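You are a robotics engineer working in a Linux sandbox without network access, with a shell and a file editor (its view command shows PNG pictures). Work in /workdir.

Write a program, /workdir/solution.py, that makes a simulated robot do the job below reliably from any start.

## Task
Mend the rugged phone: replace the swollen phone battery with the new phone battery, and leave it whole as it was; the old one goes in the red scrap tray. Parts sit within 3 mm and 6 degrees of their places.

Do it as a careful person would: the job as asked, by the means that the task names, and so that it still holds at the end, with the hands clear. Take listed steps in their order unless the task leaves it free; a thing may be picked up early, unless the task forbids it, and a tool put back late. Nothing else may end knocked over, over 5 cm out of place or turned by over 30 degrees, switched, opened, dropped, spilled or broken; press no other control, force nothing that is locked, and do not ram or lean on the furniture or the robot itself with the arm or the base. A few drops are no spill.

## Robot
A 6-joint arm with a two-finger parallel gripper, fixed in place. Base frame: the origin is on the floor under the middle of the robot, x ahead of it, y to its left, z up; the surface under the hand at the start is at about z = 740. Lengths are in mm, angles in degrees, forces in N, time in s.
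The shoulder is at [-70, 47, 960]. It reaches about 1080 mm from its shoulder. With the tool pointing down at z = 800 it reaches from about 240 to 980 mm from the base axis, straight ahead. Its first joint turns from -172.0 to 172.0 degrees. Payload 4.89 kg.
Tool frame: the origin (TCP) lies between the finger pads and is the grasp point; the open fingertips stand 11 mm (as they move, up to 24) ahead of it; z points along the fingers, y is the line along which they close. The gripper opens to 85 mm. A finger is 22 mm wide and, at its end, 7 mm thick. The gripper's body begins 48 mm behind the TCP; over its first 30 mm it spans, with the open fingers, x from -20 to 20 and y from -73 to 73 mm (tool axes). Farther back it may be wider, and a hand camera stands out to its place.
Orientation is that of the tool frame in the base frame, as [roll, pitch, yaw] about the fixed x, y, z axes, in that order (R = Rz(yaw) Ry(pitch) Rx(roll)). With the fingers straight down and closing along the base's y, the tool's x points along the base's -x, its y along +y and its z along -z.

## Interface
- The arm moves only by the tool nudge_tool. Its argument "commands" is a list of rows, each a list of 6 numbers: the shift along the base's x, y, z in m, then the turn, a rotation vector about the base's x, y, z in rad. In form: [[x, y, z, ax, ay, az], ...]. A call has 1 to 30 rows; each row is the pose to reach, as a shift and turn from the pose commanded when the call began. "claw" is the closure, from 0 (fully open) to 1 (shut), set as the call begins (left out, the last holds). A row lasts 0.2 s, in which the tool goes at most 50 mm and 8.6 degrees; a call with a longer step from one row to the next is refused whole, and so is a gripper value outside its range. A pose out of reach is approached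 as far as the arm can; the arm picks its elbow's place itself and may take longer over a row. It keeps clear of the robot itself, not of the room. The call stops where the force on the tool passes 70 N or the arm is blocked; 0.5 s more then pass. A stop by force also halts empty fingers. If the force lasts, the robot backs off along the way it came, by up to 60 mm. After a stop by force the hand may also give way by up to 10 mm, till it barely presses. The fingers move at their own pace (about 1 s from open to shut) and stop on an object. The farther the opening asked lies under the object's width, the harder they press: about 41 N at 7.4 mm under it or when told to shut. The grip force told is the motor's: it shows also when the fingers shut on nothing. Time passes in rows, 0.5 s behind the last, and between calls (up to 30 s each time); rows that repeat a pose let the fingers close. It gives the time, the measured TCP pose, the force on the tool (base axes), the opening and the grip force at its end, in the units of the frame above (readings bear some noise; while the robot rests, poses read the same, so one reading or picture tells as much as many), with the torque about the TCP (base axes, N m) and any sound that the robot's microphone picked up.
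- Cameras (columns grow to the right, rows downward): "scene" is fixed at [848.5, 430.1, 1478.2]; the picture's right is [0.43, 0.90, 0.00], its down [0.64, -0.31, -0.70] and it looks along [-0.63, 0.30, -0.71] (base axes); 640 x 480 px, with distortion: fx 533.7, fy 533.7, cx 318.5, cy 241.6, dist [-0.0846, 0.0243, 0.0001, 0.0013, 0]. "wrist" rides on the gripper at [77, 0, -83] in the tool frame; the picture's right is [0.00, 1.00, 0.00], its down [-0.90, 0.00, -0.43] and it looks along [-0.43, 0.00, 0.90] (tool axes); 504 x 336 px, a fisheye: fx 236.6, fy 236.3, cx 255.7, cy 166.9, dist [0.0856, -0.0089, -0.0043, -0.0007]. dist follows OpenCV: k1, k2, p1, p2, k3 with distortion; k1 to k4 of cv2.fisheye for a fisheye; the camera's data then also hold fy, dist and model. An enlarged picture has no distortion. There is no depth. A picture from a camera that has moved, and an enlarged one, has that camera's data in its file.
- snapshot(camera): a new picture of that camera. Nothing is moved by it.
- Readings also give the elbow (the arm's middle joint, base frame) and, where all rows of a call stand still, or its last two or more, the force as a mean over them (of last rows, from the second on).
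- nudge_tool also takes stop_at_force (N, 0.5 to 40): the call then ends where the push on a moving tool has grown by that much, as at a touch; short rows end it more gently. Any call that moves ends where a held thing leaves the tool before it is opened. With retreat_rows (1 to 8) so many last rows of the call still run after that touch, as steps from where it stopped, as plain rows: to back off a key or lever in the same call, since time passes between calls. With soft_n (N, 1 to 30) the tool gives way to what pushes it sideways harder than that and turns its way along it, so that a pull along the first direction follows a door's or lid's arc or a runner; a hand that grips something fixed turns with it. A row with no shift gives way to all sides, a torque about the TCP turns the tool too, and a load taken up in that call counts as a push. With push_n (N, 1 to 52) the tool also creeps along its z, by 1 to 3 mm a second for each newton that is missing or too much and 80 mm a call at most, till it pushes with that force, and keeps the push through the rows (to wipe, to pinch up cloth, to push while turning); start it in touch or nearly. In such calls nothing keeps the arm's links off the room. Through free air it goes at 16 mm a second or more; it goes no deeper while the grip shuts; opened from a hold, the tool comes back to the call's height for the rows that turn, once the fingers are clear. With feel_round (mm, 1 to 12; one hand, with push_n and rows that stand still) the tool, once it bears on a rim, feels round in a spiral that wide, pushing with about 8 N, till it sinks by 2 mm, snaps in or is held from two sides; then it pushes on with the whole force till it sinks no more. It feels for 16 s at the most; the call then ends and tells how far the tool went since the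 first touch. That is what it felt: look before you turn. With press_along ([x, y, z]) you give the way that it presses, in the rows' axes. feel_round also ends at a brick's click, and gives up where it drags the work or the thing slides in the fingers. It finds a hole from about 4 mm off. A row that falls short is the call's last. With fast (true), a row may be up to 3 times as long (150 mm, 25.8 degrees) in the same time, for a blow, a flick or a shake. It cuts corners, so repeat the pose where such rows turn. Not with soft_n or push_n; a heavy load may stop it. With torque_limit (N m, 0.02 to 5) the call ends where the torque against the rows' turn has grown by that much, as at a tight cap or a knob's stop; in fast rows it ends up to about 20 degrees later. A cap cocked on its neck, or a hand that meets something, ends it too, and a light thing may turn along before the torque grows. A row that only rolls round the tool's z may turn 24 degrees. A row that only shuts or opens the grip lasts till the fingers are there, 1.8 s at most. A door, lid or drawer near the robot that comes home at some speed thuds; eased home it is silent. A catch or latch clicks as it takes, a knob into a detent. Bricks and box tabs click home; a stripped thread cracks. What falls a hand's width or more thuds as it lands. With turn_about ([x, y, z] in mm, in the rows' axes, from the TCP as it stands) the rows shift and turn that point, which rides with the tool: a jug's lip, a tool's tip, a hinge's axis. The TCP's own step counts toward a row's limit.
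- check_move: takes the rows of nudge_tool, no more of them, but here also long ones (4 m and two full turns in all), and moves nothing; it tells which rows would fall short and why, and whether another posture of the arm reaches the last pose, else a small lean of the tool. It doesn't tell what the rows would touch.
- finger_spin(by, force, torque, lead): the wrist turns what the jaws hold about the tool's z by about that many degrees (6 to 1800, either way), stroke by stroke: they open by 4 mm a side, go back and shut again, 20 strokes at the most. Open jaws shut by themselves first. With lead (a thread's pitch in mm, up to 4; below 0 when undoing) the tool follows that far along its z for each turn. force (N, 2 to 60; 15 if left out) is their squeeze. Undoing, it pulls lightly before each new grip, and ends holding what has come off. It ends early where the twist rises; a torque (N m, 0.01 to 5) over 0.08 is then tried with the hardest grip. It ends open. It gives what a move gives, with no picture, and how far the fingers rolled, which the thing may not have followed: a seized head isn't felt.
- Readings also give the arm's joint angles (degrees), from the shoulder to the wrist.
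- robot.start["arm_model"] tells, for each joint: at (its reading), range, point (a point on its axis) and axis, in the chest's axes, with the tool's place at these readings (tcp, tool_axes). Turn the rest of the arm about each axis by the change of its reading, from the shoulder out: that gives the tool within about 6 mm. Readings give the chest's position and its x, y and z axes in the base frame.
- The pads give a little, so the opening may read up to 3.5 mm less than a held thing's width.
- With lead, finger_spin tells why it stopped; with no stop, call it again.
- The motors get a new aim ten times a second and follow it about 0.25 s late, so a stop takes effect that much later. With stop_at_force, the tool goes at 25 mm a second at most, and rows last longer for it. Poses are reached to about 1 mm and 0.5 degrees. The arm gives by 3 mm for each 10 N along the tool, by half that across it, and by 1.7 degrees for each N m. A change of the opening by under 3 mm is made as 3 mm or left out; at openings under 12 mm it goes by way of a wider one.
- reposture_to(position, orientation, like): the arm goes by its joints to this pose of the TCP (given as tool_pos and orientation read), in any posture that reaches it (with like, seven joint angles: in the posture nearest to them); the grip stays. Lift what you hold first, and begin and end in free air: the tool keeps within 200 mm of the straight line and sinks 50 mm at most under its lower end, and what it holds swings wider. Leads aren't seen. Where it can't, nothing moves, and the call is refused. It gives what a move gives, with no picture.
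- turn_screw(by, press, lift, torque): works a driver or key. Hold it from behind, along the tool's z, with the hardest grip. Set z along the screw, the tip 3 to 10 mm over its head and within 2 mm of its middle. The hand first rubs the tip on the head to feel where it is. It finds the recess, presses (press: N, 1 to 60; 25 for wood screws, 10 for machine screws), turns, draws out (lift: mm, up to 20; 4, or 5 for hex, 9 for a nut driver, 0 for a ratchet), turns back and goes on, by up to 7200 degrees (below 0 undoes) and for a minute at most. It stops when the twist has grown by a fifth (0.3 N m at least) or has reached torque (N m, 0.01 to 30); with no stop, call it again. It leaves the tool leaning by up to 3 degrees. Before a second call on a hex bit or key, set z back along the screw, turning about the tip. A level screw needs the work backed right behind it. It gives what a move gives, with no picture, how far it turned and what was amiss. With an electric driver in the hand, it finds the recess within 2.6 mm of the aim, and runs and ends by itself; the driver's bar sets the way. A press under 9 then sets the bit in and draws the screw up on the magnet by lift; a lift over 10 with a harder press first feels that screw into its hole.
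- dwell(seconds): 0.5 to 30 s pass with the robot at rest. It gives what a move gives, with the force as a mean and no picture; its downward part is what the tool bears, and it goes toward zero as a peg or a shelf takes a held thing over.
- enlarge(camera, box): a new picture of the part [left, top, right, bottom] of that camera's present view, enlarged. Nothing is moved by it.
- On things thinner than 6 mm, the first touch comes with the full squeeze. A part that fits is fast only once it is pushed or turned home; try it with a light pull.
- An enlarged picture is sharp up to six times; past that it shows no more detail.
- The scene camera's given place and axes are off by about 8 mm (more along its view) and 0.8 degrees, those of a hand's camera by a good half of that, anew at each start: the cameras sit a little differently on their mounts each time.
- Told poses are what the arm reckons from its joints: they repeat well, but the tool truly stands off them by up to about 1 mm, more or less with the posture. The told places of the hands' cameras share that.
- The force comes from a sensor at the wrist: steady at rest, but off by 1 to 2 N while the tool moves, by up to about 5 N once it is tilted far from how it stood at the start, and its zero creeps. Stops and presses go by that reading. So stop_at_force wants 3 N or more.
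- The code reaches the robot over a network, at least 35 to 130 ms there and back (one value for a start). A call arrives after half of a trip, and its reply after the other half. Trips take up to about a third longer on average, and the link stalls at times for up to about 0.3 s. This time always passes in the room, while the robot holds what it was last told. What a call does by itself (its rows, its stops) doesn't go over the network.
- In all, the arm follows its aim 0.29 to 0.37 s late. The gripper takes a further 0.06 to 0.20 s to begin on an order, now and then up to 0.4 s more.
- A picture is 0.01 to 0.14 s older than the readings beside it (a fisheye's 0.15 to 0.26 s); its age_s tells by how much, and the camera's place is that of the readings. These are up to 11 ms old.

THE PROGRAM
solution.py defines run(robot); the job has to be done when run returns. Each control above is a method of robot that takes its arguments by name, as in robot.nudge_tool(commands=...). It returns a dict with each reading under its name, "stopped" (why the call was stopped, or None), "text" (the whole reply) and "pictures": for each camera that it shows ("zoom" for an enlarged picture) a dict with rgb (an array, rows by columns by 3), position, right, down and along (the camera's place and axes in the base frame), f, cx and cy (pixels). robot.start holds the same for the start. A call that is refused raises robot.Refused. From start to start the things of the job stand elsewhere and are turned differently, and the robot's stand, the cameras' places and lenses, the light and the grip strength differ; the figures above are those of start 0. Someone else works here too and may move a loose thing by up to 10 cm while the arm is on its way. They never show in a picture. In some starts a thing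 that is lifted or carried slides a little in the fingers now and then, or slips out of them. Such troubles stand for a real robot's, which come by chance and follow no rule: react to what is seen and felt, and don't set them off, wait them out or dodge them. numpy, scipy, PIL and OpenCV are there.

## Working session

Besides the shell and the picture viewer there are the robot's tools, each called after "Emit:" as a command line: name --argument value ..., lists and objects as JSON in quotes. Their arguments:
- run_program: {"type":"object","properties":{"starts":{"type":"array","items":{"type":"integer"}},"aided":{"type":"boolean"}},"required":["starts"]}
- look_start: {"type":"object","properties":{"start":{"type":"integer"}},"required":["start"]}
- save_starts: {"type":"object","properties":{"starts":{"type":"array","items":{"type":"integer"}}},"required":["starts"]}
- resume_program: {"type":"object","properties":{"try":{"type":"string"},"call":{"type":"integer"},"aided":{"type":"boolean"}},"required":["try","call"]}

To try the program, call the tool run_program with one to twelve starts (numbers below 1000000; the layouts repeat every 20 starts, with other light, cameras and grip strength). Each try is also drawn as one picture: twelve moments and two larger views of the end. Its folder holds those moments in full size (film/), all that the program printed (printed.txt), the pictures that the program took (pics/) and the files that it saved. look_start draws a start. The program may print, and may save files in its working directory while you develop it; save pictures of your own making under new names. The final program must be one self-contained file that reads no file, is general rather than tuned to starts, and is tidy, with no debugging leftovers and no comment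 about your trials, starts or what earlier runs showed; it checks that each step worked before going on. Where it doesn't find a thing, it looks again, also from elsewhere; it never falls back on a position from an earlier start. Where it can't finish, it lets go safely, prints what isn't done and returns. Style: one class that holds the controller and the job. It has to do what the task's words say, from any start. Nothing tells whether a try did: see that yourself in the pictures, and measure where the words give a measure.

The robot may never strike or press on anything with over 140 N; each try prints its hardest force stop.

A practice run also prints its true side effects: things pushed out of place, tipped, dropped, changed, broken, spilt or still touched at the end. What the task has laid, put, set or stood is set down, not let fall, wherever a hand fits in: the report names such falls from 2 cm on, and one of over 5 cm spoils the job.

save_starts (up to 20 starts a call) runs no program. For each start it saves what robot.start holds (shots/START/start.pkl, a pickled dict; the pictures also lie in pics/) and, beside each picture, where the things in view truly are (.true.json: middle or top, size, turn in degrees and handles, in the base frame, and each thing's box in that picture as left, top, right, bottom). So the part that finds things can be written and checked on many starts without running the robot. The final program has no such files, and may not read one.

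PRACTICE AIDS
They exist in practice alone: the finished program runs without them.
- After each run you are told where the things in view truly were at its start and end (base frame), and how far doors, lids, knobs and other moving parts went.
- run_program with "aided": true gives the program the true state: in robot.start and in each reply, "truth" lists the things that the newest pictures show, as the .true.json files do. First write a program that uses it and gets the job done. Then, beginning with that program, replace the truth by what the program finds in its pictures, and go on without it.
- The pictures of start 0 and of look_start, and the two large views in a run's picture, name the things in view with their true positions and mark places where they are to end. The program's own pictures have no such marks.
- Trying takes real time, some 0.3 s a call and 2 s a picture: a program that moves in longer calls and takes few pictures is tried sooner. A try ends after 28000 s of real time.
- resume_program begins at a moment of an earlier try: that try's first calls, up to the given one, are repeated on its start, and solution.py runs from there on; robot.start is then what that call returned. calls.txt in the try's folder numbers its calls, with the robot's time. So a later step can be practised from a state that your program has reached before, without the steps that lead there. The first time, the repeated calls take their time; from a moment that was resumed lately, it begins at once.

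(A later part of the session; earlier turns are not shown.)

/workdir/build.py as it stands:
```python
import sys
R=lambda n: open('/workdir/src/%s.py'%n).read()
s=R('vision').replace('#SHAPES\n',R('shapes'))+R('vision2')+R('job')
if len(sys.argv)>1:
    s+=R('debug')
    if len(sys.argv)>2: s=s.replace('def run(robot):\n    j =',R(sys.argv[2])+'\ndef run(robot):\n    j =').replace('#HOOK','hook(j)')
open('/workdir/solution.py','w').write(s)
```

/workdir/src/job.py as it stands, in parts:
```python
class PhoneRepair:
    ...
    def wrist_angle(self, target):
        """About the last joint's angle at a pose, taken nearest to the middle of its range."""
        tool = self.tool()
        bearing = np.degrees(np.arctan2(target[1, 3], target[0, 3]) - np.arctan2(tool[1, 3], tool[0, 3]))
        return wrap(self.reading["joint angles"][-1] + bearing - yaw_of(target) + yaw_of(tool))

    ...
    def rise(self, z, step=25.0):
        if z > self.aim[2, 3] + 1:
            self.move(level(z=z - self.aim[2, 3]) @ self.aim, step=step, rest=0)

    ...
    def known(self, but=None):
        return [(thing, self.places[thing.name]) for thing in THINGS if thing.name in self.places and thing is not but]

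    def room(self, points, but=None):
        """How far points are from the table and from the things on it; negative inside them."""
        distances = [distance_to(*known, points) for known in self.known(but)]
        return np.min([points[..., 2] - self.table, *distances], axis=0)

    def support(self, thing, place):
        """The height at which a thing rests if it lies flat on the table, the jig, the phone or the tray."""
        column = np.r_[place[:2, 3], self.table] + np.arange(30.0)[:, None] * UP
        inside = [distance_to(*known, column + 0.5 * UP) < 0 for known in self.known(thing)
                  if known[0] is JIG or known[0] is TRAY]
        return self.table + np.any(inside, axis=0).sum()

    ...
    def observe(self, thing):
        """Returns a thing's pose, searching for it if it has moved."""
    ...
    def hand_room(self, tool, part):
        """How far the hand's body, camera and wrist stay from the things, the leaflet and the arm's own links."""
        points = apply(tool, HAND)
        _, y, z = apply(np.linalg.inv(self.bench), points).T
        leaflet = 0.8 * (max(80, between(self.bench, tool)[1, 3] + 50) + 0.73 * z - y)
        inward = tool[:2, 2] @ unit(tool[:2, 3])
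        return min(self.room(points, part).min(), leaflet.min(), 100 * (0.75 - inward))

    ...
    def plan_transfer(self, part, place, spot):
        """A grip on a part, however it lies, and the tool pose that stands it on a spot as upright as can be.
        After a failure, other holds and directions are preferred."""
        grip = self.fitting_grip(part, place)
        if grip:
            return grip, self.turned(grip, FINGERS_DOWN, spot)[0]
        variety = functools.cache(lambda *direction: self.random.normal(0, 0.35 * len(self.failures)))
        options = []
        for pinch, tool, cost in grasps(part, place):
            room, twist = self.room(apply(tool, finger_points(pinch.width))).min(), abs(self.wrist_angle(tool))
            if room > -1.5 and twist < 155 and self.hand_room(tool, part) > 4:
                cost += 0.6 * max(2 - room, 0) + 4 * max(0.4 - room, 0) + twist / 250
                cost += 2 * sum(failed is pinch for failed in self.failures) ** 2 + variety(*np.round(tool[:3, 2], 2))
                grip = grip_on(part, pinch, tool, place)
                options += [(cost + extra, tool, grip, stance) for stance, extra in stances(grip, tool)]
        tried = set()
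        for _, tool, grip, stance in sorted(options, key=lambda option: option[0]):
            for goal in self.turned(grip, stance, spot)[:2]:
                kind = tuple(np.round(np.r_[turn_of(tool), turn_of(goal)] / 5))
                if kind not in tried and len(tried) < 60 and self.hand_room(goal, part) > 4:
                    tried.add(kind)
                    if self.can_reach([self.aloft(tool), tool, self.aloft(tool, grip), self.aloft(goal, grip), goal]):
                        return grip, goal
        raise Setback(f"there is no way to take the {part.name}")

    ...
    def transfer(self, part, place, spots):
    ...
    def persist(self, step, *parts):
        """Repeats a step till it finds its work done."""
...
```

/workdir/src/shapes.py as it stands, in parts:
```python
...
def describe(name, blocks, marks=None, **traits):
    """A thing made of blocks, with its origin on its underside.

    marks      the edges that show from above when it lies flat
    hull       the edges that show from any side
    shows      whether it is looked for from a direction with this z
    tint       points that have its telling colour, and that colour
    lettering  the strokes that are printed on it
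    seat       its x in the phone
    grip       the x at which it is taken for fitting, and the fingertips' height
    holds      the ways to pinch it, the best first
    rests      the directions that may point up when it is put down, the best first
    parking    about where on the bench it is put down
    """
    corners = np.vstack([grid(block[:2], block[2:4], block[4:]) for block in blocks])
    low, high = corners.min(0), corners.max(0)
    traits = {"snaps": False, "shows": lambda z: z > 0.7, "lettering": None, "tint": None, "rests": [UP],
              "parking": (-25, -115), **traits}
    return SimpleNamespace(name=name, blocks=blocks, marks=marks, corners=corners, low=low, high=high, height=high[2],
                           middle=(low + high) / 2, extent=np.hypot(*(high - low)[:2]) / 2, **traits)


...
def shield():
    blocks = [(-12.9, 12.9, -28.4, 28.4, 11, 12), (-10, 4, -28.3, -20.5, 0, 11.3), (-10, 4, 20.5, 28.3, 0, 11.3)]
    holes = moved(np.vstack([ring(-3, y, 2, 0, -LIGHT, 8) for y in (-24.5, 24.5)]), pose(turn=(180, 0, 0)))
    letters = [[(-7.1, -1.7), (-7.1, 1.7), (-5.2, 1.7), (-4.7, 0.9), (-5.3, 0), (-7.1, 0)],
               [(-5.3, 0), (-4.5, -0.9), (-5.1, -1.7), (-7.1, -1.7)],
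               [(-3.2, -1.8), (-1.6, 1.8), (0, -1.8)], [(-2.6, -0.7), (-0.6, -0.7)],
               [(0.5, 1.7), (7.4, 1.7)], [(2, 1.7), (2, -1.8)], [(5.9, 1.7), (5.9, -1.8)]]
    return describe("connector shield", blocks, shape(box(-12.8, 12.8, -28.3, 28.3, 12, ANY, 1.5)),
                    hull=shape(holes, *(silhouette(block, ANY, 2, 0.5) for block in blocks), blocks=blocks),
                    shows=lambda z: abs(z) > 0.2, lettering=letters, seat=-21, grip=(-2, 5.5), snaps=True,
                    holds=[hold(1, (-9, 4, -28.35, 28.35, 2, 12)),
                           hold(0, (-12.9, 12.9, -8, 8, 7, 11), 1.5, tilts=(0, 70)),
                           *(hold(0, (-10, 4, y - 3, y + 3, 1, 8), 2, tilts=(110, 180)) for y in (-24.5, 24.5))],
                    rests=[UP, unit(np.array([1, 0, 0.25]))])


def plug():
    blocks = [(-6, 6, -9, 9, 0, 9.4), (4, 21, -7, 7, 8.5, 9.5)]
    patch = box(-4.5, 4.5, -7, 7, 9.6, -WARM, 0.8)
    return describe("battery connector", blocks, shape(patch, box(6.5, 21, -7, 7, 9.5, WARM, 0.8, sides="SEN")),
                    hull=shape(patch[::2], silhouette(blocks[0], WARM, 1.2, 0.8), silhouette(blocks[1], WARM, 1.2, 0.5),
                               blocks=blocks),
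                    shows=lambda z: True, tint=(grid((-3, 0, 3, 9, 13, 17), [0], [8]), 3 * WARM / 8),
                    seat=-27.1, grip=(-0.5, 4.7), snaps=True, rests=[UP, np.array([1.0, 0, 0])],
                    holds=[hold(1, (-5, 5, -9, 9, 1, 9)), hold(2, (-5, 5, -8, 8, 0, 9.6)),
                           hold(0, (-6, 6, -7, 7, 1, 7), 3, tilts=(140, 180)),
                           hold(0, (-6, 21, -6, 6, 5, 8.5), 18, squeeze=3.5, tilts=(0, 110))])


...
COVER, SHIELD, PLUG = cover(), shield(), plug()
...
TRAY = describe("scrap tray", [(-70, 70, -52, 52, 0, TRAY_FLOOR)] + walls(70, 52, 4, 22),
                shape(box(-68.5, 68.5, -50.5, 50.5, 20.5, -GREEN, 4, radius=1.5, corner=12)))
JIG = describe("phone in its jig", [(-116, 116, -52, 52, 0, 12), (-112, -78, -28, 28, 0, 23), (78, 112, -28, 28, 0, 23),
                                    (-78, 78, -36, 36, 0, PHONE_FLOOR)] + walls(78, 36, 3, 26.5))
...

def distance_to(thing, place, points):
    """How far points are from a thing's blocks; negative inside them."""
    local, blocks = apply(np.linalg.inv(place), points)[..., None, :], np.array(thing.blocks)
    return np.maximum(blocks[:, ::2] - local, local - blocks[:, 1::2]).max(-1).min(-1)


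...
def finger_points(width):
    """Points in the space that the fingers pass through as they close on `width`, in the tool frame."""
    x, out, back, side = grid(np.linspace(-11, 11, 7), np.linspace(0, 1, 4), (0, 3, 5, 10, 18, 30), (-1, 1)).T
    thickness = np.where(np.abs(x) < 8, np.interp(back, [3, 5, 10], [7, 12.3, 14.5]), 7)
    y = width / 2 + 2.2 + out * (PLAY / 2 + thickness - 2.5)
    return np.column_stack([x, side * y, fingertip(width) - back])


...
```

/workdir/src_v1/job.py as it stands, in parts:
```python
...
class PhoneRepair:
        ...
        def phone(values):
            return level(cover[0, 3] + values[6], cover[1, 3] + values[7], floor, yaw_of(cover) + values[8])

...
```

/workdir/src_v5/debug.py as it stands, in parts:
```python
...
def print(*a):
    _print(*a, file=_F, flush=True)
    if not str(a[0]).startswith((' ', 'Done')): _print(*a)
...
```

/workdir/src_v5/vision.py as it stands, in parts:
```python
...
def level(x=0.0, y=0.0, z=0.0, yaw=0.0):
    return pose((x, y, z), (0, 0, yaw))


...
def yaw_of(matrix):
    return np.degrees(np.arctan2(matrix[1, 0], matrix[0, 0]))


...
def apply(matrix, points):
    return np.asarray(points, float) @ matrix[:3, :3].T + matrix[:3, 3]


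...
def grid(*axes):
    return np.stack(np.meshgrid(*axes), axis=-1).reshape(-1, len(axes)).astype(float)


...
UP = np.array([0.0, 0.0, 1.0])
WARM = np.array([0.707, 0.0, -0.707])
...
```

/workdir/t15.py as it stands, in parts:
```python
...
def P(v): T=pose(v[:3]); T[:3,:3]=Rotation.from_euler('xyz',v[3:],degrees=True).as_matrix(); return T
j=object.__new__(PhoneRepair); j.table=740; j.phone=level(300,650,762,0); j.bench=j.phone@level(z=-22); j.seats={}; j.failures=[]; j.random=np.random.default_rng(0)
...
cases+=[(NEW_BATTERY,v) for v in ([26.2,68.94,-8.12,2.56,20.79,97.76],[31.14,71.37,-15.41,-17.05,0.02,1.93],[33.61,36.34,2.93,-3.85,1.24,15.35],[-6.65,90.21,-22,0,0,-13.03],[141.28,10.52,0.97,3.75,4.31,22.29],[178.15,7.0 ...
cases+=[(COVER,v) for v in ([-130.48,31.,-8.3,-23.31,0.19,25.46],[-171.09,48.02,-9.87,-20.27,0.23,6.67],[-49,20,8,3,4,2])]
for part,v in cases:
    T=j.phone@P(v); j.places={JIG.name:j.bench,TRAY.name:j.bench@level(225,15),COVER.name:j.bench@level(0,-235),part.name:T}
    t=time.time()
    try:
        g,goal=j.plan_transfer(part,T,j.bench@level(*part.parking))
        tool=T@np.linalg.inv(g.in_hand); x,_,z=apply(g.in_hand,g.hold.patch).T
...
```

```bash
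cd /workdir && python3 - <<'E'
def edit(p,*pairs):
    s=open(p).read()
    for a,b in pairs:
        assert s.count(a)==1,(a,s.count(a)); s=s.replace(a,b)
    open(p,'w').write(s)
edit('/workdir/src/shapes.py',
("""    marks      the edges that show from above when it lies flat
""","""    bulk       the blocks that fingers passing by have to keep out of
    marks      the edges that show from above when it lies flat
"""),
("""    traits = {"snaps": False, "shows": lambda z: z > 0.7, "lettering": None, "tint": None, "rests": [UP],
              "parking": (-25, -115), **traits}
""","""    traits = {"bulk": blocks, "shows": lambda z: z > 0.7, "tint": None, "lettering": None, "snaps": False,
              "rests": [UP], "parking": (-25, -115), **traits}
"""),
("""    seat       its x in the phone
""","""    seat       its x in the phone
    snaps      whether it has to be pressed home there
"""),
("""                    shows=lambda z: abs(z) > 0.2, lettering=letters, seat=-21, grip=(-2, 5.5), snaps=True,
""","""                    bulk=[(-12.9, 12.9, -28.4, 28.4, 0, 12)], shows=lambda z: abs(z) > 0.2, lettering=letters,
                    seat=-21, grip=(-2, 5.5), snaps=True,
"""),
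("""                    shows=lambda z: True, tint=(grid((-3, 0, 3, 9, 13, 17), [0], [8]), 3 * WARM / 8),
""","""                    bulk=[(-6, 21, -9, 9, 0, 9.5)], shows=lambda z: True,
                    tint=(grid((-3, 0, 3, 9, 13, 17), [0], [8]), 3 * WARM / 8),
"""),
('''def distance_to(thing, place, points):
    """How far points are from a thing's blocks; negative inside them."""
    local, blocks = apply(np.linalg.inv(place), points)[..., None, :], np.array(thing.blocks)
''','''def distance_to(blocks, place, points):
    """How far points are from blocks at a place; negative inside them."""
    local, blocks = apply(np.linalg.inv(place), points)[..., None, :], np.array(blocks)
'''))
edit('/workdir/src/job.py',
("""        distances = [distance_to(*known, points) for known in self.known(but)]
""","""        distances = [distance_to(thing.bulk, place, points) for thing, place in self.known(but)]
"""),
("""        inside = [distance_to(*known, column + 0.5 * UP) < 0 for known in self.known(thing)
                  if known[0] is JIG or known[0] is TRAY]
""","""        inside = [distance_to(base.blocks, frame, column + 0.5 * UP) < 0 for base, frame in self.known(thing)
                  if base is JIG or base is TRAY]
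"""),
("""            room, twist = self.room(apply(tool, finger_points(pinch.width))).min(), abs(self.wrist_angle(tool))
            if room > -1.5 and twist < 155 and self.hand_room(tool, part) > 4:
""","""            fingers, twist = apply(tool, finger_points(pinch.width)), abs(self.wrist_angle(tool))
            room = min(self.room(fingers, part).min(), distance_to(part.blocks, place, fingers).min())
            if room > -4 and twist < 155 and self.hand_room(tool, part) > 4:
"""))
E
grep -n "distance_to" src/*.py; python3 - <<'E'
s=open('/workdir/t15.py').read()
if '-93.23' not in s:
    s=s.replace("cases+=[(COVER","cases+=[(SHIELD,[-93.23, -84.66, -19.47, -0.73, 47.02, 10.2]),(SHIELD,[-20, -81.5, -19.47, -0.73, 47.02, 0]),(PLUG,[-62.18, -87.73, -22.0, 0.0, 0.0, 51.55])]\ncases+=[(COVER")
    s=s.replace("    t=time.time()\n","    t=time.time()\n    if v[0]==-62.18: j.places[SHIELD.name]=j.phone@P([-91.3, -83.67, -22.0, 0.0, 0.0, 10.93])\n")
    open('/workdir/t15.py','w').write(s)
E
python3 t15.py > /tmp/t15_new2.txt 2>&1; diff <(sed -E 's/ [0-9.]+s ax/ ax/' /tmp/t15_new.txt) <(sed -E 's/ [0-9.]+s ax/ ax/' /tmp/t15_new2.txt); grep -oE " [0-9.]+s " /tmp/t15_new2.txt | tr -d '\n'
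```

```text
src/job.py:235:        distances = [distance_to(thing.bulk, place, points) for thing, place in self.known(but)]
src/job.py:241:        inside = [distance_to(base.blocks, frame, column + 0.5 * UP) < 0 for base, frame in self.known(thing)
src/job.py:375:            room = min(self.room(fingers, part).min(), distance_to(part.blocks, place, fingers).min())
src/shapes.py:128:def distance_to(blocks, place, points):
1c1
< connector [-60 -83 -10 179   0 173] ax 0 cov 1.00 room 1.9 grasp [ 0.  0. 83.] goal [ 0.  0. 90.] up [ 0.01  0.01 -1.  ] fall 0.0
---
> connector [-60 -83 -10 179   0 173] ax 0 cov 1.00 room -6.0 grasp [ 0.  0. 83.] goal [ 0.  0. 90.] up [ 0.01  0.01 -1.  ] fall 0.0
5c5
< connector [-185  -98   -9  180    0 -126] ax 1 cov 0.39 room 2.2 grasp [  0. -37.  54.] goal [ 0. 52.  0.] up [ 1.    0.   -0.03] fall 0.3
---
> connector [-185  -98   -9  180    0 -126] ax 1 cov 0.39 room 2.1 grasp [  0. -37.  54.] goal [ 0. 52.  0.] up [ 1.    0.   -0.03] fall 0.3
10c10
< battery c [ -73  -71  -12 -179   -1 -163] ax 0 cov 0.92 room 1.4 grasp [  1.   0. 107.] goal [ 1.  0. 90.] up [ 0.02 -0.02 -1.  ] fall -0.0
---
> battery c [ -73  -71  -12 -179   -1 -163] ax 0 cov 0.92 room -4.1 grasp [  1.   0. 107.] goal [ 1.  0. 90.] up [ 0.02 -0.02 -1.  ] fall -0.0
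30a31,33
> connector [-93 -85 -19  -1  47  10] ax 1 cov 0.36 room -1.7 grasp [   0.    0. -169.] goal [ 0. 47.  0.] up [ 0. -0.  1.] fall 0.0
> connector [-20 -82 -19  -1  47   0] ax 1 cov 0.36 room -1.8 grasp [   0.    0. -179.] goal [ 0. 47.  0.] up [-0. -0.  1.] fall 0.0
> battery c [-62 -88 -22   0   0  52] ax 1 cov 0.33 room 0.1 grasp [-0. 55. 52.] goal [ 0. 55.  0.] up [-0.  0.  1.] fall 0.0
 2.0s  2.2s  3.5s  1.9s  2.1s  2.8s  1.3s  1.3s  2.2s  1.3s  2.0s  2.1s  1.1s  1.3s  1.6s  2.3s  1.5s  1.3s  2.3s  2.7s  2.2s  2.0s  2.5s  1.3s  1.3s  1.9s  1.4s  1.3s  0.9s  1.0s  1.2s  1.3s  1.6s  1.6s  1.7s  1.3s 
```

```bash
cd /workdir && cat > src/inject4.py <<'E'
def hook(j):
    rng=np.random.default_rng(int(abs(j.robot.start['pictures']['scene']['position'][0])*1000))
    def crowd():
        place=j.observe(PLUG); gap=rng.uniform(6,18); yaw=rng.choice([0,0,25,-25]); side=rng.choice([-1,-1,1]) if 0 else -1
        spot=level(*place[:2,3],j.table,yaw_of(place))@level(0,side*(9+gap))@level(yaw=yaw)@level(0,side*13)@level(yaw=90)
        print('CROWD gap %.1f'%gap,yaw)
        j.failures=[]; j.transfer(SHIELD,j.observe(SHIELD),[spot])
    def by_jig():
        gap=rng.uniform(5,16); print('CROWD jig gap %.1f'%gap)
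        j.failures=[PLUG.holds[0]]*5; j.transfer(PLUG,j.observe(PLUG),[j.bench@level(rng.uniform(-60,60),-52-9-gap,0,rng.choice([0,0,15,-15]))])
    def run():
        j.persist(j.calibrate); j.persist(j.take_out,COVER)
        SHIELD.parking=(-150,-115); j.persist(j.take_out,SHIELD); PLUG.parking=(40,-115); j.persist(j.take_out,PLUG)
        by_jig(); j.persist(j.put_in,PLUG); print('PLUG IN'); j.persist(j.take_out,PLUG)
        crowd(); j.persist(j.put_in,PLUG); print('PLUG IN')
        j.persist(j.put_in,SHIELD); print('SHIELD IN'); j.persist(j.put_in,COVER); j.rise(j.table+140)
    j.run=run
E
python3 build.py d inject4
```

```text
(no output)
```

Emit:
run_program --starts '[5,7,10,12,15,18]' --aided true

```text
start 5: the program ran to its end; ended at 484 s after 335 calls; force stops 0; side effects: none; picture: runs/031_start5/film.png
truly, at the start (base frame, mm): new phone battery middle [75.0, 488.0, 744.0], turned -52.0 degrees; phone back cover middle [360.0, 545.0, 776.0], turned 0.0 degrees; red scrap tray top [585.0, 560.0, 744.0], turned 0.0 degrees; leaflet middle [275.0, 773.0, 873.0], turned -13.0 degrees; scrap tray middle [585.0, 560.0, 751.0], turned 0.0 degrees
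truly, at the end (base frame, mm): new phone battery middle [75.0, 488.0, 744.0], turned -52.0 degrees; phone back cover middle [360.0, 545.0, 776.0], turned 0.0 degrees; red scrap tray top [585.0, 560.0, 744.0], turned 0.0 degrees; leaflet middle [275.0, 773.0, 873.0], turned -13.0 degrees; scrap tray middle [585.0, 560.0, 751.0], turned 0.0 degrees; speed controller middle [785.0, 520.0, 744.0], turned 0.0 degrees; flight controller middle [785.0, 610.0, 744.0], turned 0.0 degrees
CROWD jig gap 7.4
PLUG IN
CROWD gap 13.4 -25
PLUG IN
SHIELD IN

start 7: the program ran to its end; ended at 486 s after 316 calls; force stops 0; side effects: none; picture: runs/031_start7/film.png
truly, at the start (base frame, mm): new phone battery middle [591.0, 89.0, 744.0], turned -72.0 degrees; phone back cover middle [545.0, -210.0, 776.0], turned -90.0 degrees; red scrap tray top [560.0, -435.0, 744.0], turned -90.0 degrees
truly, at the end (base frame, mm): new phone battery middle [591.0, 89.0, 744.0], turned -72.0 degrees; phone back cover middle [545.0, -210.0, 776.0], turned -90.0 degrees; red scrap tray top [560.0, -435.0, 744.0], turned -90.0 degrees; leaflet middle [786.0, -220.0, 873.0], turned -88.0 degrees; scrap tray middle [560.0, -435.0, 751.0], turned -90.0 degrees; speed controller middle [520.0, -635.0, 744.0], turned -90.0 degrees; flight controller middle [610.0, -635.0, 744.0], turned -90.0 degrees
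CROWD jig gap 8.1
PLUG IN
CROWD gap 16.1 0
PLUG IN
SHIELD IN

start 10: the program ran to its end; ended at 1712 s after 778 calls; force stops 1, the hardest at 70 N; side effects: none; picture: runs/031_start10/film.png
truly, at the start (base frame, mm): new phone battery middle [63.0, 666.0, 744.0], turned 180.0 degrees; phone back cover middle [210.0, 545.0, 776.0], turned 0.0 degrees; red scrap tray top [435.0, 560.0, 744.0], turned 0.0 degrees
truly, at the end (base frame, mm): new phone battery middle [63.0, 666.0, 744.0], turned 180.0 degrees; battery connector middle [191.0, 545.0, 767.0], turned 0.0 degrees; connector shield middle [114.0, 506.0, 755.0], turned 25.0 degrees; phone back cover middle [216.0, 325.0, 753.0], turned 0.0 degrees; swollen phone battery middle [233.0, 545.0, 766.0], turned 0.0 degrees; red scrap tray top [435.0, 560.0, 744.0], turned 0.0 degrees; scrap tray middle [435.0, 560.0, 751.0], turned 0.0 degrees; leaflet middle [326.0, 811.0, 873.0], turned -2.0 degrees; speed controller middle [635.0, 520.0, 744.0], turned 0.0 degrees; flight controller middle [635.0, 610.0, 744.0], turned 0.0 degrees; drone camera middle [635.0, 683.0, 752.0], turned 0.0 degrees
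CROWD jig gap 13.7
Trying again: the fingers didn't close on the battery connector.
Trying again: the fingers didn't close on the battery connector.
Trying again: the fingers didn't close on the battery connector.
PLUG IN
CROWD gap 11.2 0
Trying again: the fingers didn't close on the battery connector.
PLUG IN
Trying again: the connector shield slipped out of the fingers.
CRASH Traceback (most recent call last):
  File "solution.py", line 1280, in run
    try: j.run()
         ~~~~~^^
  File "solution.py", line 1274, in run
    j.persist(j.put_in,SHIELD); print('SHIELD IN'); j.persist(j.put_in,COVER); j.rise(j.table+140)
    ~~~~~~~~~^^^^^^^^^^^^^^^^^
  File "solution.py", line 1159, in persist
    if step(*parts):
       ~~~~^^^^^^^^
  File "solution.py", line 1130, in put_in
    place = self.observe(part)
  File "solution.py", line 1246, in g
    r = f(self, *a, **k)
  File "solution.py", line 927, in observe
    raise Failure(f"the {thing.name} wasn't found")
<run_path>.Failure: the connector shield wasn't found

start 12: the program ran to its end; ended at 491 s after 330 calls; force stops 0; side effects: none; picture: runs/031_start12/film.png
truly, at the start (base frame, mm): new phone battery middle [349.0, 718.0, 744.0], turned -20.0 degrees; phone back cover middle [310.0, 595.0, 776.0], turned 0.0 degrees; red scrap tray top [535.0, 610.0, 744.0], turned 0.0 degrees
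truly, at the end (base frame, mm): new phone battery middle [349.0, 718.0, 744.0], turned -20.0 degrees; phone back cover middle [310.0, 595.0, 776.0], turned 0.0 degrees; red scrap tray top [535.0, 610.0, 744.0], turned 0.0 degrees; scrap tray middle [535.0, 610.0, 751.0], turned 0.0 degrees; leaflet middle [309.0, 868.0, 873.0], turned 1.0 degrees; speed controller middle [735.0, 570.0, 744.0], turned 0.0 degrees; flight controller middle [735.0, 660.0, 744.0], turned 0.0 degrees
CROWD jig gap 14.6
Trying again: the fingers found no room beside the battery connector.
Trying again: the fingers found no room beside the battery connector.
Trying again: the fingers found no room beside the battery connector.
PLUG IN
CROWD gap 17.6 0
PLUG IN
SHIELD IN

start 15: the program ran to its end; ended at 481 s after 335 calls; force stops 0; side effects: none; picture: runs/031_start15/film.png
truly, at the start (base frame, mm): new phone battery middle [73.0, 646.0, 744.0], turned 74.0 degrees; phone back cover middle [310.0, 645.0, 776.0], turned 0.0 degrees; red scrap tray top [535.0, 660.0, 744.0], turned 0.0 degrees
truly, at the end (base frame, mm): new phone battery middle [73.0, 646.0, 744.0], turned 74.0 degrees; phone back cover middle [310.0, 645.0, 776.0], turned 0.0 degrees; red scrap tray top [535.0, 660.0, 744.0], turned 0.0 degrees; scrap tray middle [535.0, 660.0, 751.0], turned 0.0 degrees; leaflet middle [209.0, 935.0, 873.0], turned 7.0 degrees; speed controller middle [735.0, 620.0, 744.0], turned 0.0 degrees; flight controller middle [735.0, 710.0, 744.0], turned 0.0 degrees
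CROWD jig gap 15.5
Trying again: the fingers didn't close on the battery connector.
PLUG IN
CROWD gap 12.5 0
PLUG IN
SHIELD IN

start 18: the program ran to its end; ended at 302 s after 197 calls; force stops 0; side effects: none; picture: runs/031_start18/film.png
truly, at the start (base frame, mm): new phone battery middle [69.0, 646.0, 744.0], turned -52.0 degrees; phone back cover middle [310.0, 645.0, 776.0], turned 0.0 degrees; red scrap tray top [535.0, 660.0, 744.0], turned 0.0 degrees
truly, at the end (base frame, mm): new phone battery middle [69.0, 646.0, 744.0], turned -52.0 degrees; battery connector middle [350.0, 531.0, 745.0], turned 0.0 degrees; connector shield middle [235.0, 533.0, 746.0], turned -4.0 degrees; phone back cover middle [310.0, 411.0, 753.0], turned 0.0 degrees; swollen phone battery middle [333.0, 645.0, 766.0], turned 0.0 degrees; red scrap tray top [535.0, 660.0, 744.0], turned 0.0 degrees; scrap tray middle [535.0, 660.0, 751.0], turned 0.0 degrees; leaflet middle [391.0, 915.0, 873.0], turned -16.0 degrees
CROWD jig gap 6.4
PLUG IN
CROWD gap 14.1 0
CRASH Traceback (most recent call last):
  File "solution.py", line 1280, in run
    try: j.run()
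         ~~~~~^^
  File "solution.py", line 1273, in run
    crowd(); j.persist(j.put_in,PLUG); print('PLUG IN')
    ~~~~~^^
  File "solution.py", line 1265, in crowd
    j.failures=[]; j.transfer(SHIELD,j.observe(SHIELD),[spot])
                   ~~~~~~~~~~^^^^^^^^^^^^^^^^^^^^^^^^^^^^^^^^^
  File "solution.py", line 1059, in transfer
    self.pick(grip, place)
    ~~~~~~~~~^^^^^^^^^^^^^
  File "solution.py", line 1246, in g
    r = f(self, *a, **k)
  File "solution.py", line 1033, in pick
    raise Setback(f"the fingers didn't close on the {part.name}")
<run_path>.Setback: the fingers didn't close on the connector shield
```

```bash
cd /workdir; grep -n "CROWD\|PLAN\|Trying\|MEASURE b\|SURVEY\| IN$\|stopped in row.*70\|blocked\|thud" runs/031_start10/log.txt | cut -c1-220; grep -n "stopped" runs/031_start10/log.txt | grep -v "changed by as much" | cut -c1-250
```

```text
73:  MEASURE back cover [-0.12, 0.02, 0.0, 0.0, 0.0, -0.01]
75:  PLAN 0s back cover axis 1 grasp [-0.12, 0.02, 40.11, -0.0, -0.0, -0.01] room 1.0 goal [6.0, -220.0, 18.11, -0.0, -0.0, 0.0] part [6.0, -220.0, -22.0, 0.0, 0.0, 0.0]
100:  MEASURE back cover [5.7, -220.08, -22.0, 0.0, 0.0, -0.0]
113:  PLAN 0s connector shield axis 1 grasp [-22.89, 0.36, 25.08, 0.0, -0.0, 0.16] room 1.0 goal [-152.0, -116.0, 3.08, -0.0, -0.0, 0.0] part [-150.0, -116.0, -22.0, 0.0, 0.0, 0.0]
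150:  MEASURE battery connector [-26.7, 0.47, 0.0, 0.0, 0.0, -0.03]
152:  PLAN 0s battery connector axis 1 grasp [-27.2, 0.47, 28.7, -0.0, 0.0, -0.03] room 2.2 goal [32.0, -114.0, 6.7, -0.0, -0.0, 0.0] part [32.5, -114.0, -22.0, 0.0, 0.0, 0.0]
179:  MEASURE battery connector [31.3, -113.73, -22.0, 0.0, 0.0, -0.04]
180:CROWD jig gap 13.7
189:  MEASURE battery connector [31.21, -113.79, -22.0, 0.0, 0.0, -0.06]
193:  PLAN 2s battery connector axis 0 grasp [38.71, -110.5, 5.14, 0.0, 9.17, 89.94] room 2.0 goal [-19.89, -71.44, 5.14, 0.0, 9.17, 90.0] part [-27.39, -74.73, -22.0, -0.0, 0.0, -0.0]
221:  MEASURE battery connector [-27.21, -74.96, -22.0, 0.0, 0.0, 1.05]
225:  PLAN 1s battery connector axis 1 grasp [-27.21, -74.96, 8.5, -0.0, -0.0, 1.05] room -0.5 goal [32.5, -114.0, 8.5, 0.0, -0.0, 0.0] part [32.5, -114.0, -22.0, 0.0, 0.0, 0.0]
234:Trying again: the fingers didn't close on the battery connector.
246:  MEASURE battery connector [-27.48, -74.24, -22.0, 0.0, 0.0, 0.65]
250:  PLAN 2s battery connector axis 1 grasp [-27.48, -74.24, 8.5, -0.0, 0.0, 0.65] room -0.5 goal [32.5, -114.0, 8.5, 0.0, -0.0, 0.0] part [32.5, -114.0, -22.0, 0.0, 0.0, 0.0]
262:Trying again: the fingers didn't close on the battery connector.
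274:  MEASURE battery connector [-27.51, -73.68, -22.0, 0.0, 0.0, 0.47]
278:  PLAN 2s battery connector axis 1 grasp [-27.51, -73.68, 8.5, -0.0, -0.0, 0.47] room -0.5 goal [32.5, -114.0, 8.5, 0.0, -0.0, 0.0] part [32.5, -114.0, -22.0, 0.0, 0.0, 0.0]
287:Trying again: the fingers didn't close on the battery connector.
299:  MEASURE battery connector [-27.62, -69.23, -22.0, 0.0, 0.0, 0.36]
303:  PLAN 2s battery connector axis 0 grasp [-20.14, -65.89, 5.14, 0.0, 9.17, 90.36] room 2.0 goal [40.0, -110.71, 5.14, 0.0, 9.17, 90.0] part [32.5, -114.0, -22.0, -0.0, 0.0, -0.0]
329:  MEASURE battery connector [32.63, -114.25, -22.0, 0.0, 0.0, 0.16]
407:  MEASURE battery connector [-26.65, 0.1, 0.0, 0.0, 0.0, -0.3]
408:PLUG IN
420:  MEASURE battery connector [-26.79, 0.25, 0.0, 0.0, 0.0, -0.27]
422:  PLAN 0s battery connector axis 1 grasp [-27.29, 0.25, 28.7, -0.0, 0.0, -0.27] room 2.2 goal [32.0, -114.0, 6.7, -0.0, -0.0, 0.0] part [32.5, -114.0, -22.0, 0.0, 0.0, 0.0]
447:  MEASURE battery connector [32.17, -113.9, -22.0, 0.0, 0.0, 0.3]
456:  MEASURE battery connector [32.26, -114.09, -22.0, 0.0, 0.0, 0.29]
457:CROWD gap 11.2 0
489:  PLAN 0s connector shield axis 1 grasp [-152.09, -116.0, 3.08, 0.0, 0.0, 0.18] room 2.1 goal [32.44, -149.26, 3.08, 0.0, -0.0, 90.29] part [32.43, -147.26, -22.0, 0.0, 0.0, 90.29]
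520:  MEASURE battery connector [32.33, -114.0, -22.0, 0.0, 0.0, 0.32]
524:  PLAN 2s battery connector axis 1 grasp [32.33, -114.0, 8.5, -0.0, -0.0, 0.32] room -1.5 goal [96.5, -116.0, 8.5, 0.0, -0.0, 0.0] part [96.5, -116.0, -22.0, 0.0, 0.0, 0.0]
533:    #270 t412 [32.79, -114.14, 11.0, 0.1, 0.1, 0.34] err [0.0, 0.0, 0.0] F [0.2, -0.3, 1.6] op 0.0 31.7 j6 49.8 stopped in row 1: the force on the tool passed its limit at 70 N (the readings are from af 
535:Trying again: the fingers didn't close on the battery connector.
547:  MEASURE battery connector None
564:  MEASURE battery connector [31.57, -122.42, -22.0, 0.0, 0.0, 0.97]
568:  PLAN 1s battery connector axis 0 grasp [38.95, -115.06, 4.5, 0.0, 9.17, 90.97] room 1.4 goal [106.0, -106.76, 4.5, 0.0, 9.17, 90.0] part [98.5, -114.0, -22.0, 0.0, 0.0, -0.0]
593:  MEASURE battery connector [98.76, -114.03, -22.0, 0.0, 0.0, -0.1]
677:  MEASURE battery connector [-26.84, 0.25, 0.0, 0.0, 0.0, -0.13]
678:PLUG IN
721:  SURVEY connector shield [33.43, -149.07, -20.65, -0.62, 47.31, 90.85]
725:  PLAN 1s connector shield axis 1 grasp [33.05, -139.94, 3.09, -0.44, 18.33, 91.16] room 2.1 goal [-161.26, -116.0, 0.81, 0.0, -28.98, -0.0] part [-150.0, -116.0, -22.0, 0.0, 0.0, 0.0]
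790:Trying again: the connector shield slipped out of the fingers.
802:  SURVEY connector shield None
810:  SURVEY connector shield None
818:  SURVEY connector shield None
826:  SURVEY connector shield None
1109:  SURVEY connector shield None
1116:  SURVEY connector shield None
1123:  SURVEY connector shield None
1130:  SURVEY connector shield None
1137:  SURVEY connector shield None
1144:  SURVEY connector shield None
1151:  SURVEY connector shield None
1158:  SURVEY connector shield None
1165:  SURVEY connector shield None
1172:  SURVEY connector shield None
1179:  SURVEY connector shield None
1186:  SURVEY connector shield None
1193:  SURVEY connector shield None
1200:  SURVEY connector shield None
1207:  SURVEY connector shield None
1214:  SURVEY connector shield None
1221:  SURVEY connector shield None
1229:  SURVEY connector shield None
1237:  SURVEY connector shield None
1245:  SURVEY connector shield None
1523:  SURVEY connector shield None
1530:  SURVEY connector shield None
1537:  SURVEY connector shield None
1544:  SURVEY connector shield None
1551:  SURVEY connector shield None
1558:  SURVEY connector shield None
1565:  SURVEY connector shield None
1572:  SURVEY connector shield None
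1579:  SURVEY connector shield None
1586:  SURVEY connector shield None
1593:  SURVEY connector shield None
1600:  SURVEY connector shield None
1607:  SURVEY connector shield None
1614:  SURVEY connector shield None
1621:  SURVEY connector shield None
1628:  SURVEY connector shield None
533:    #270 t412 [32.79, -114.14, 11.0, 0.1, 0.1, 0.34] err [0.0, 0.0, 0.0] F [0.2, -0.3, 1.6] op 0.0 31.7 j6 49.8 stopped in row 1: the force on the tool passed its limit at 70 N (the readings are from af 
```

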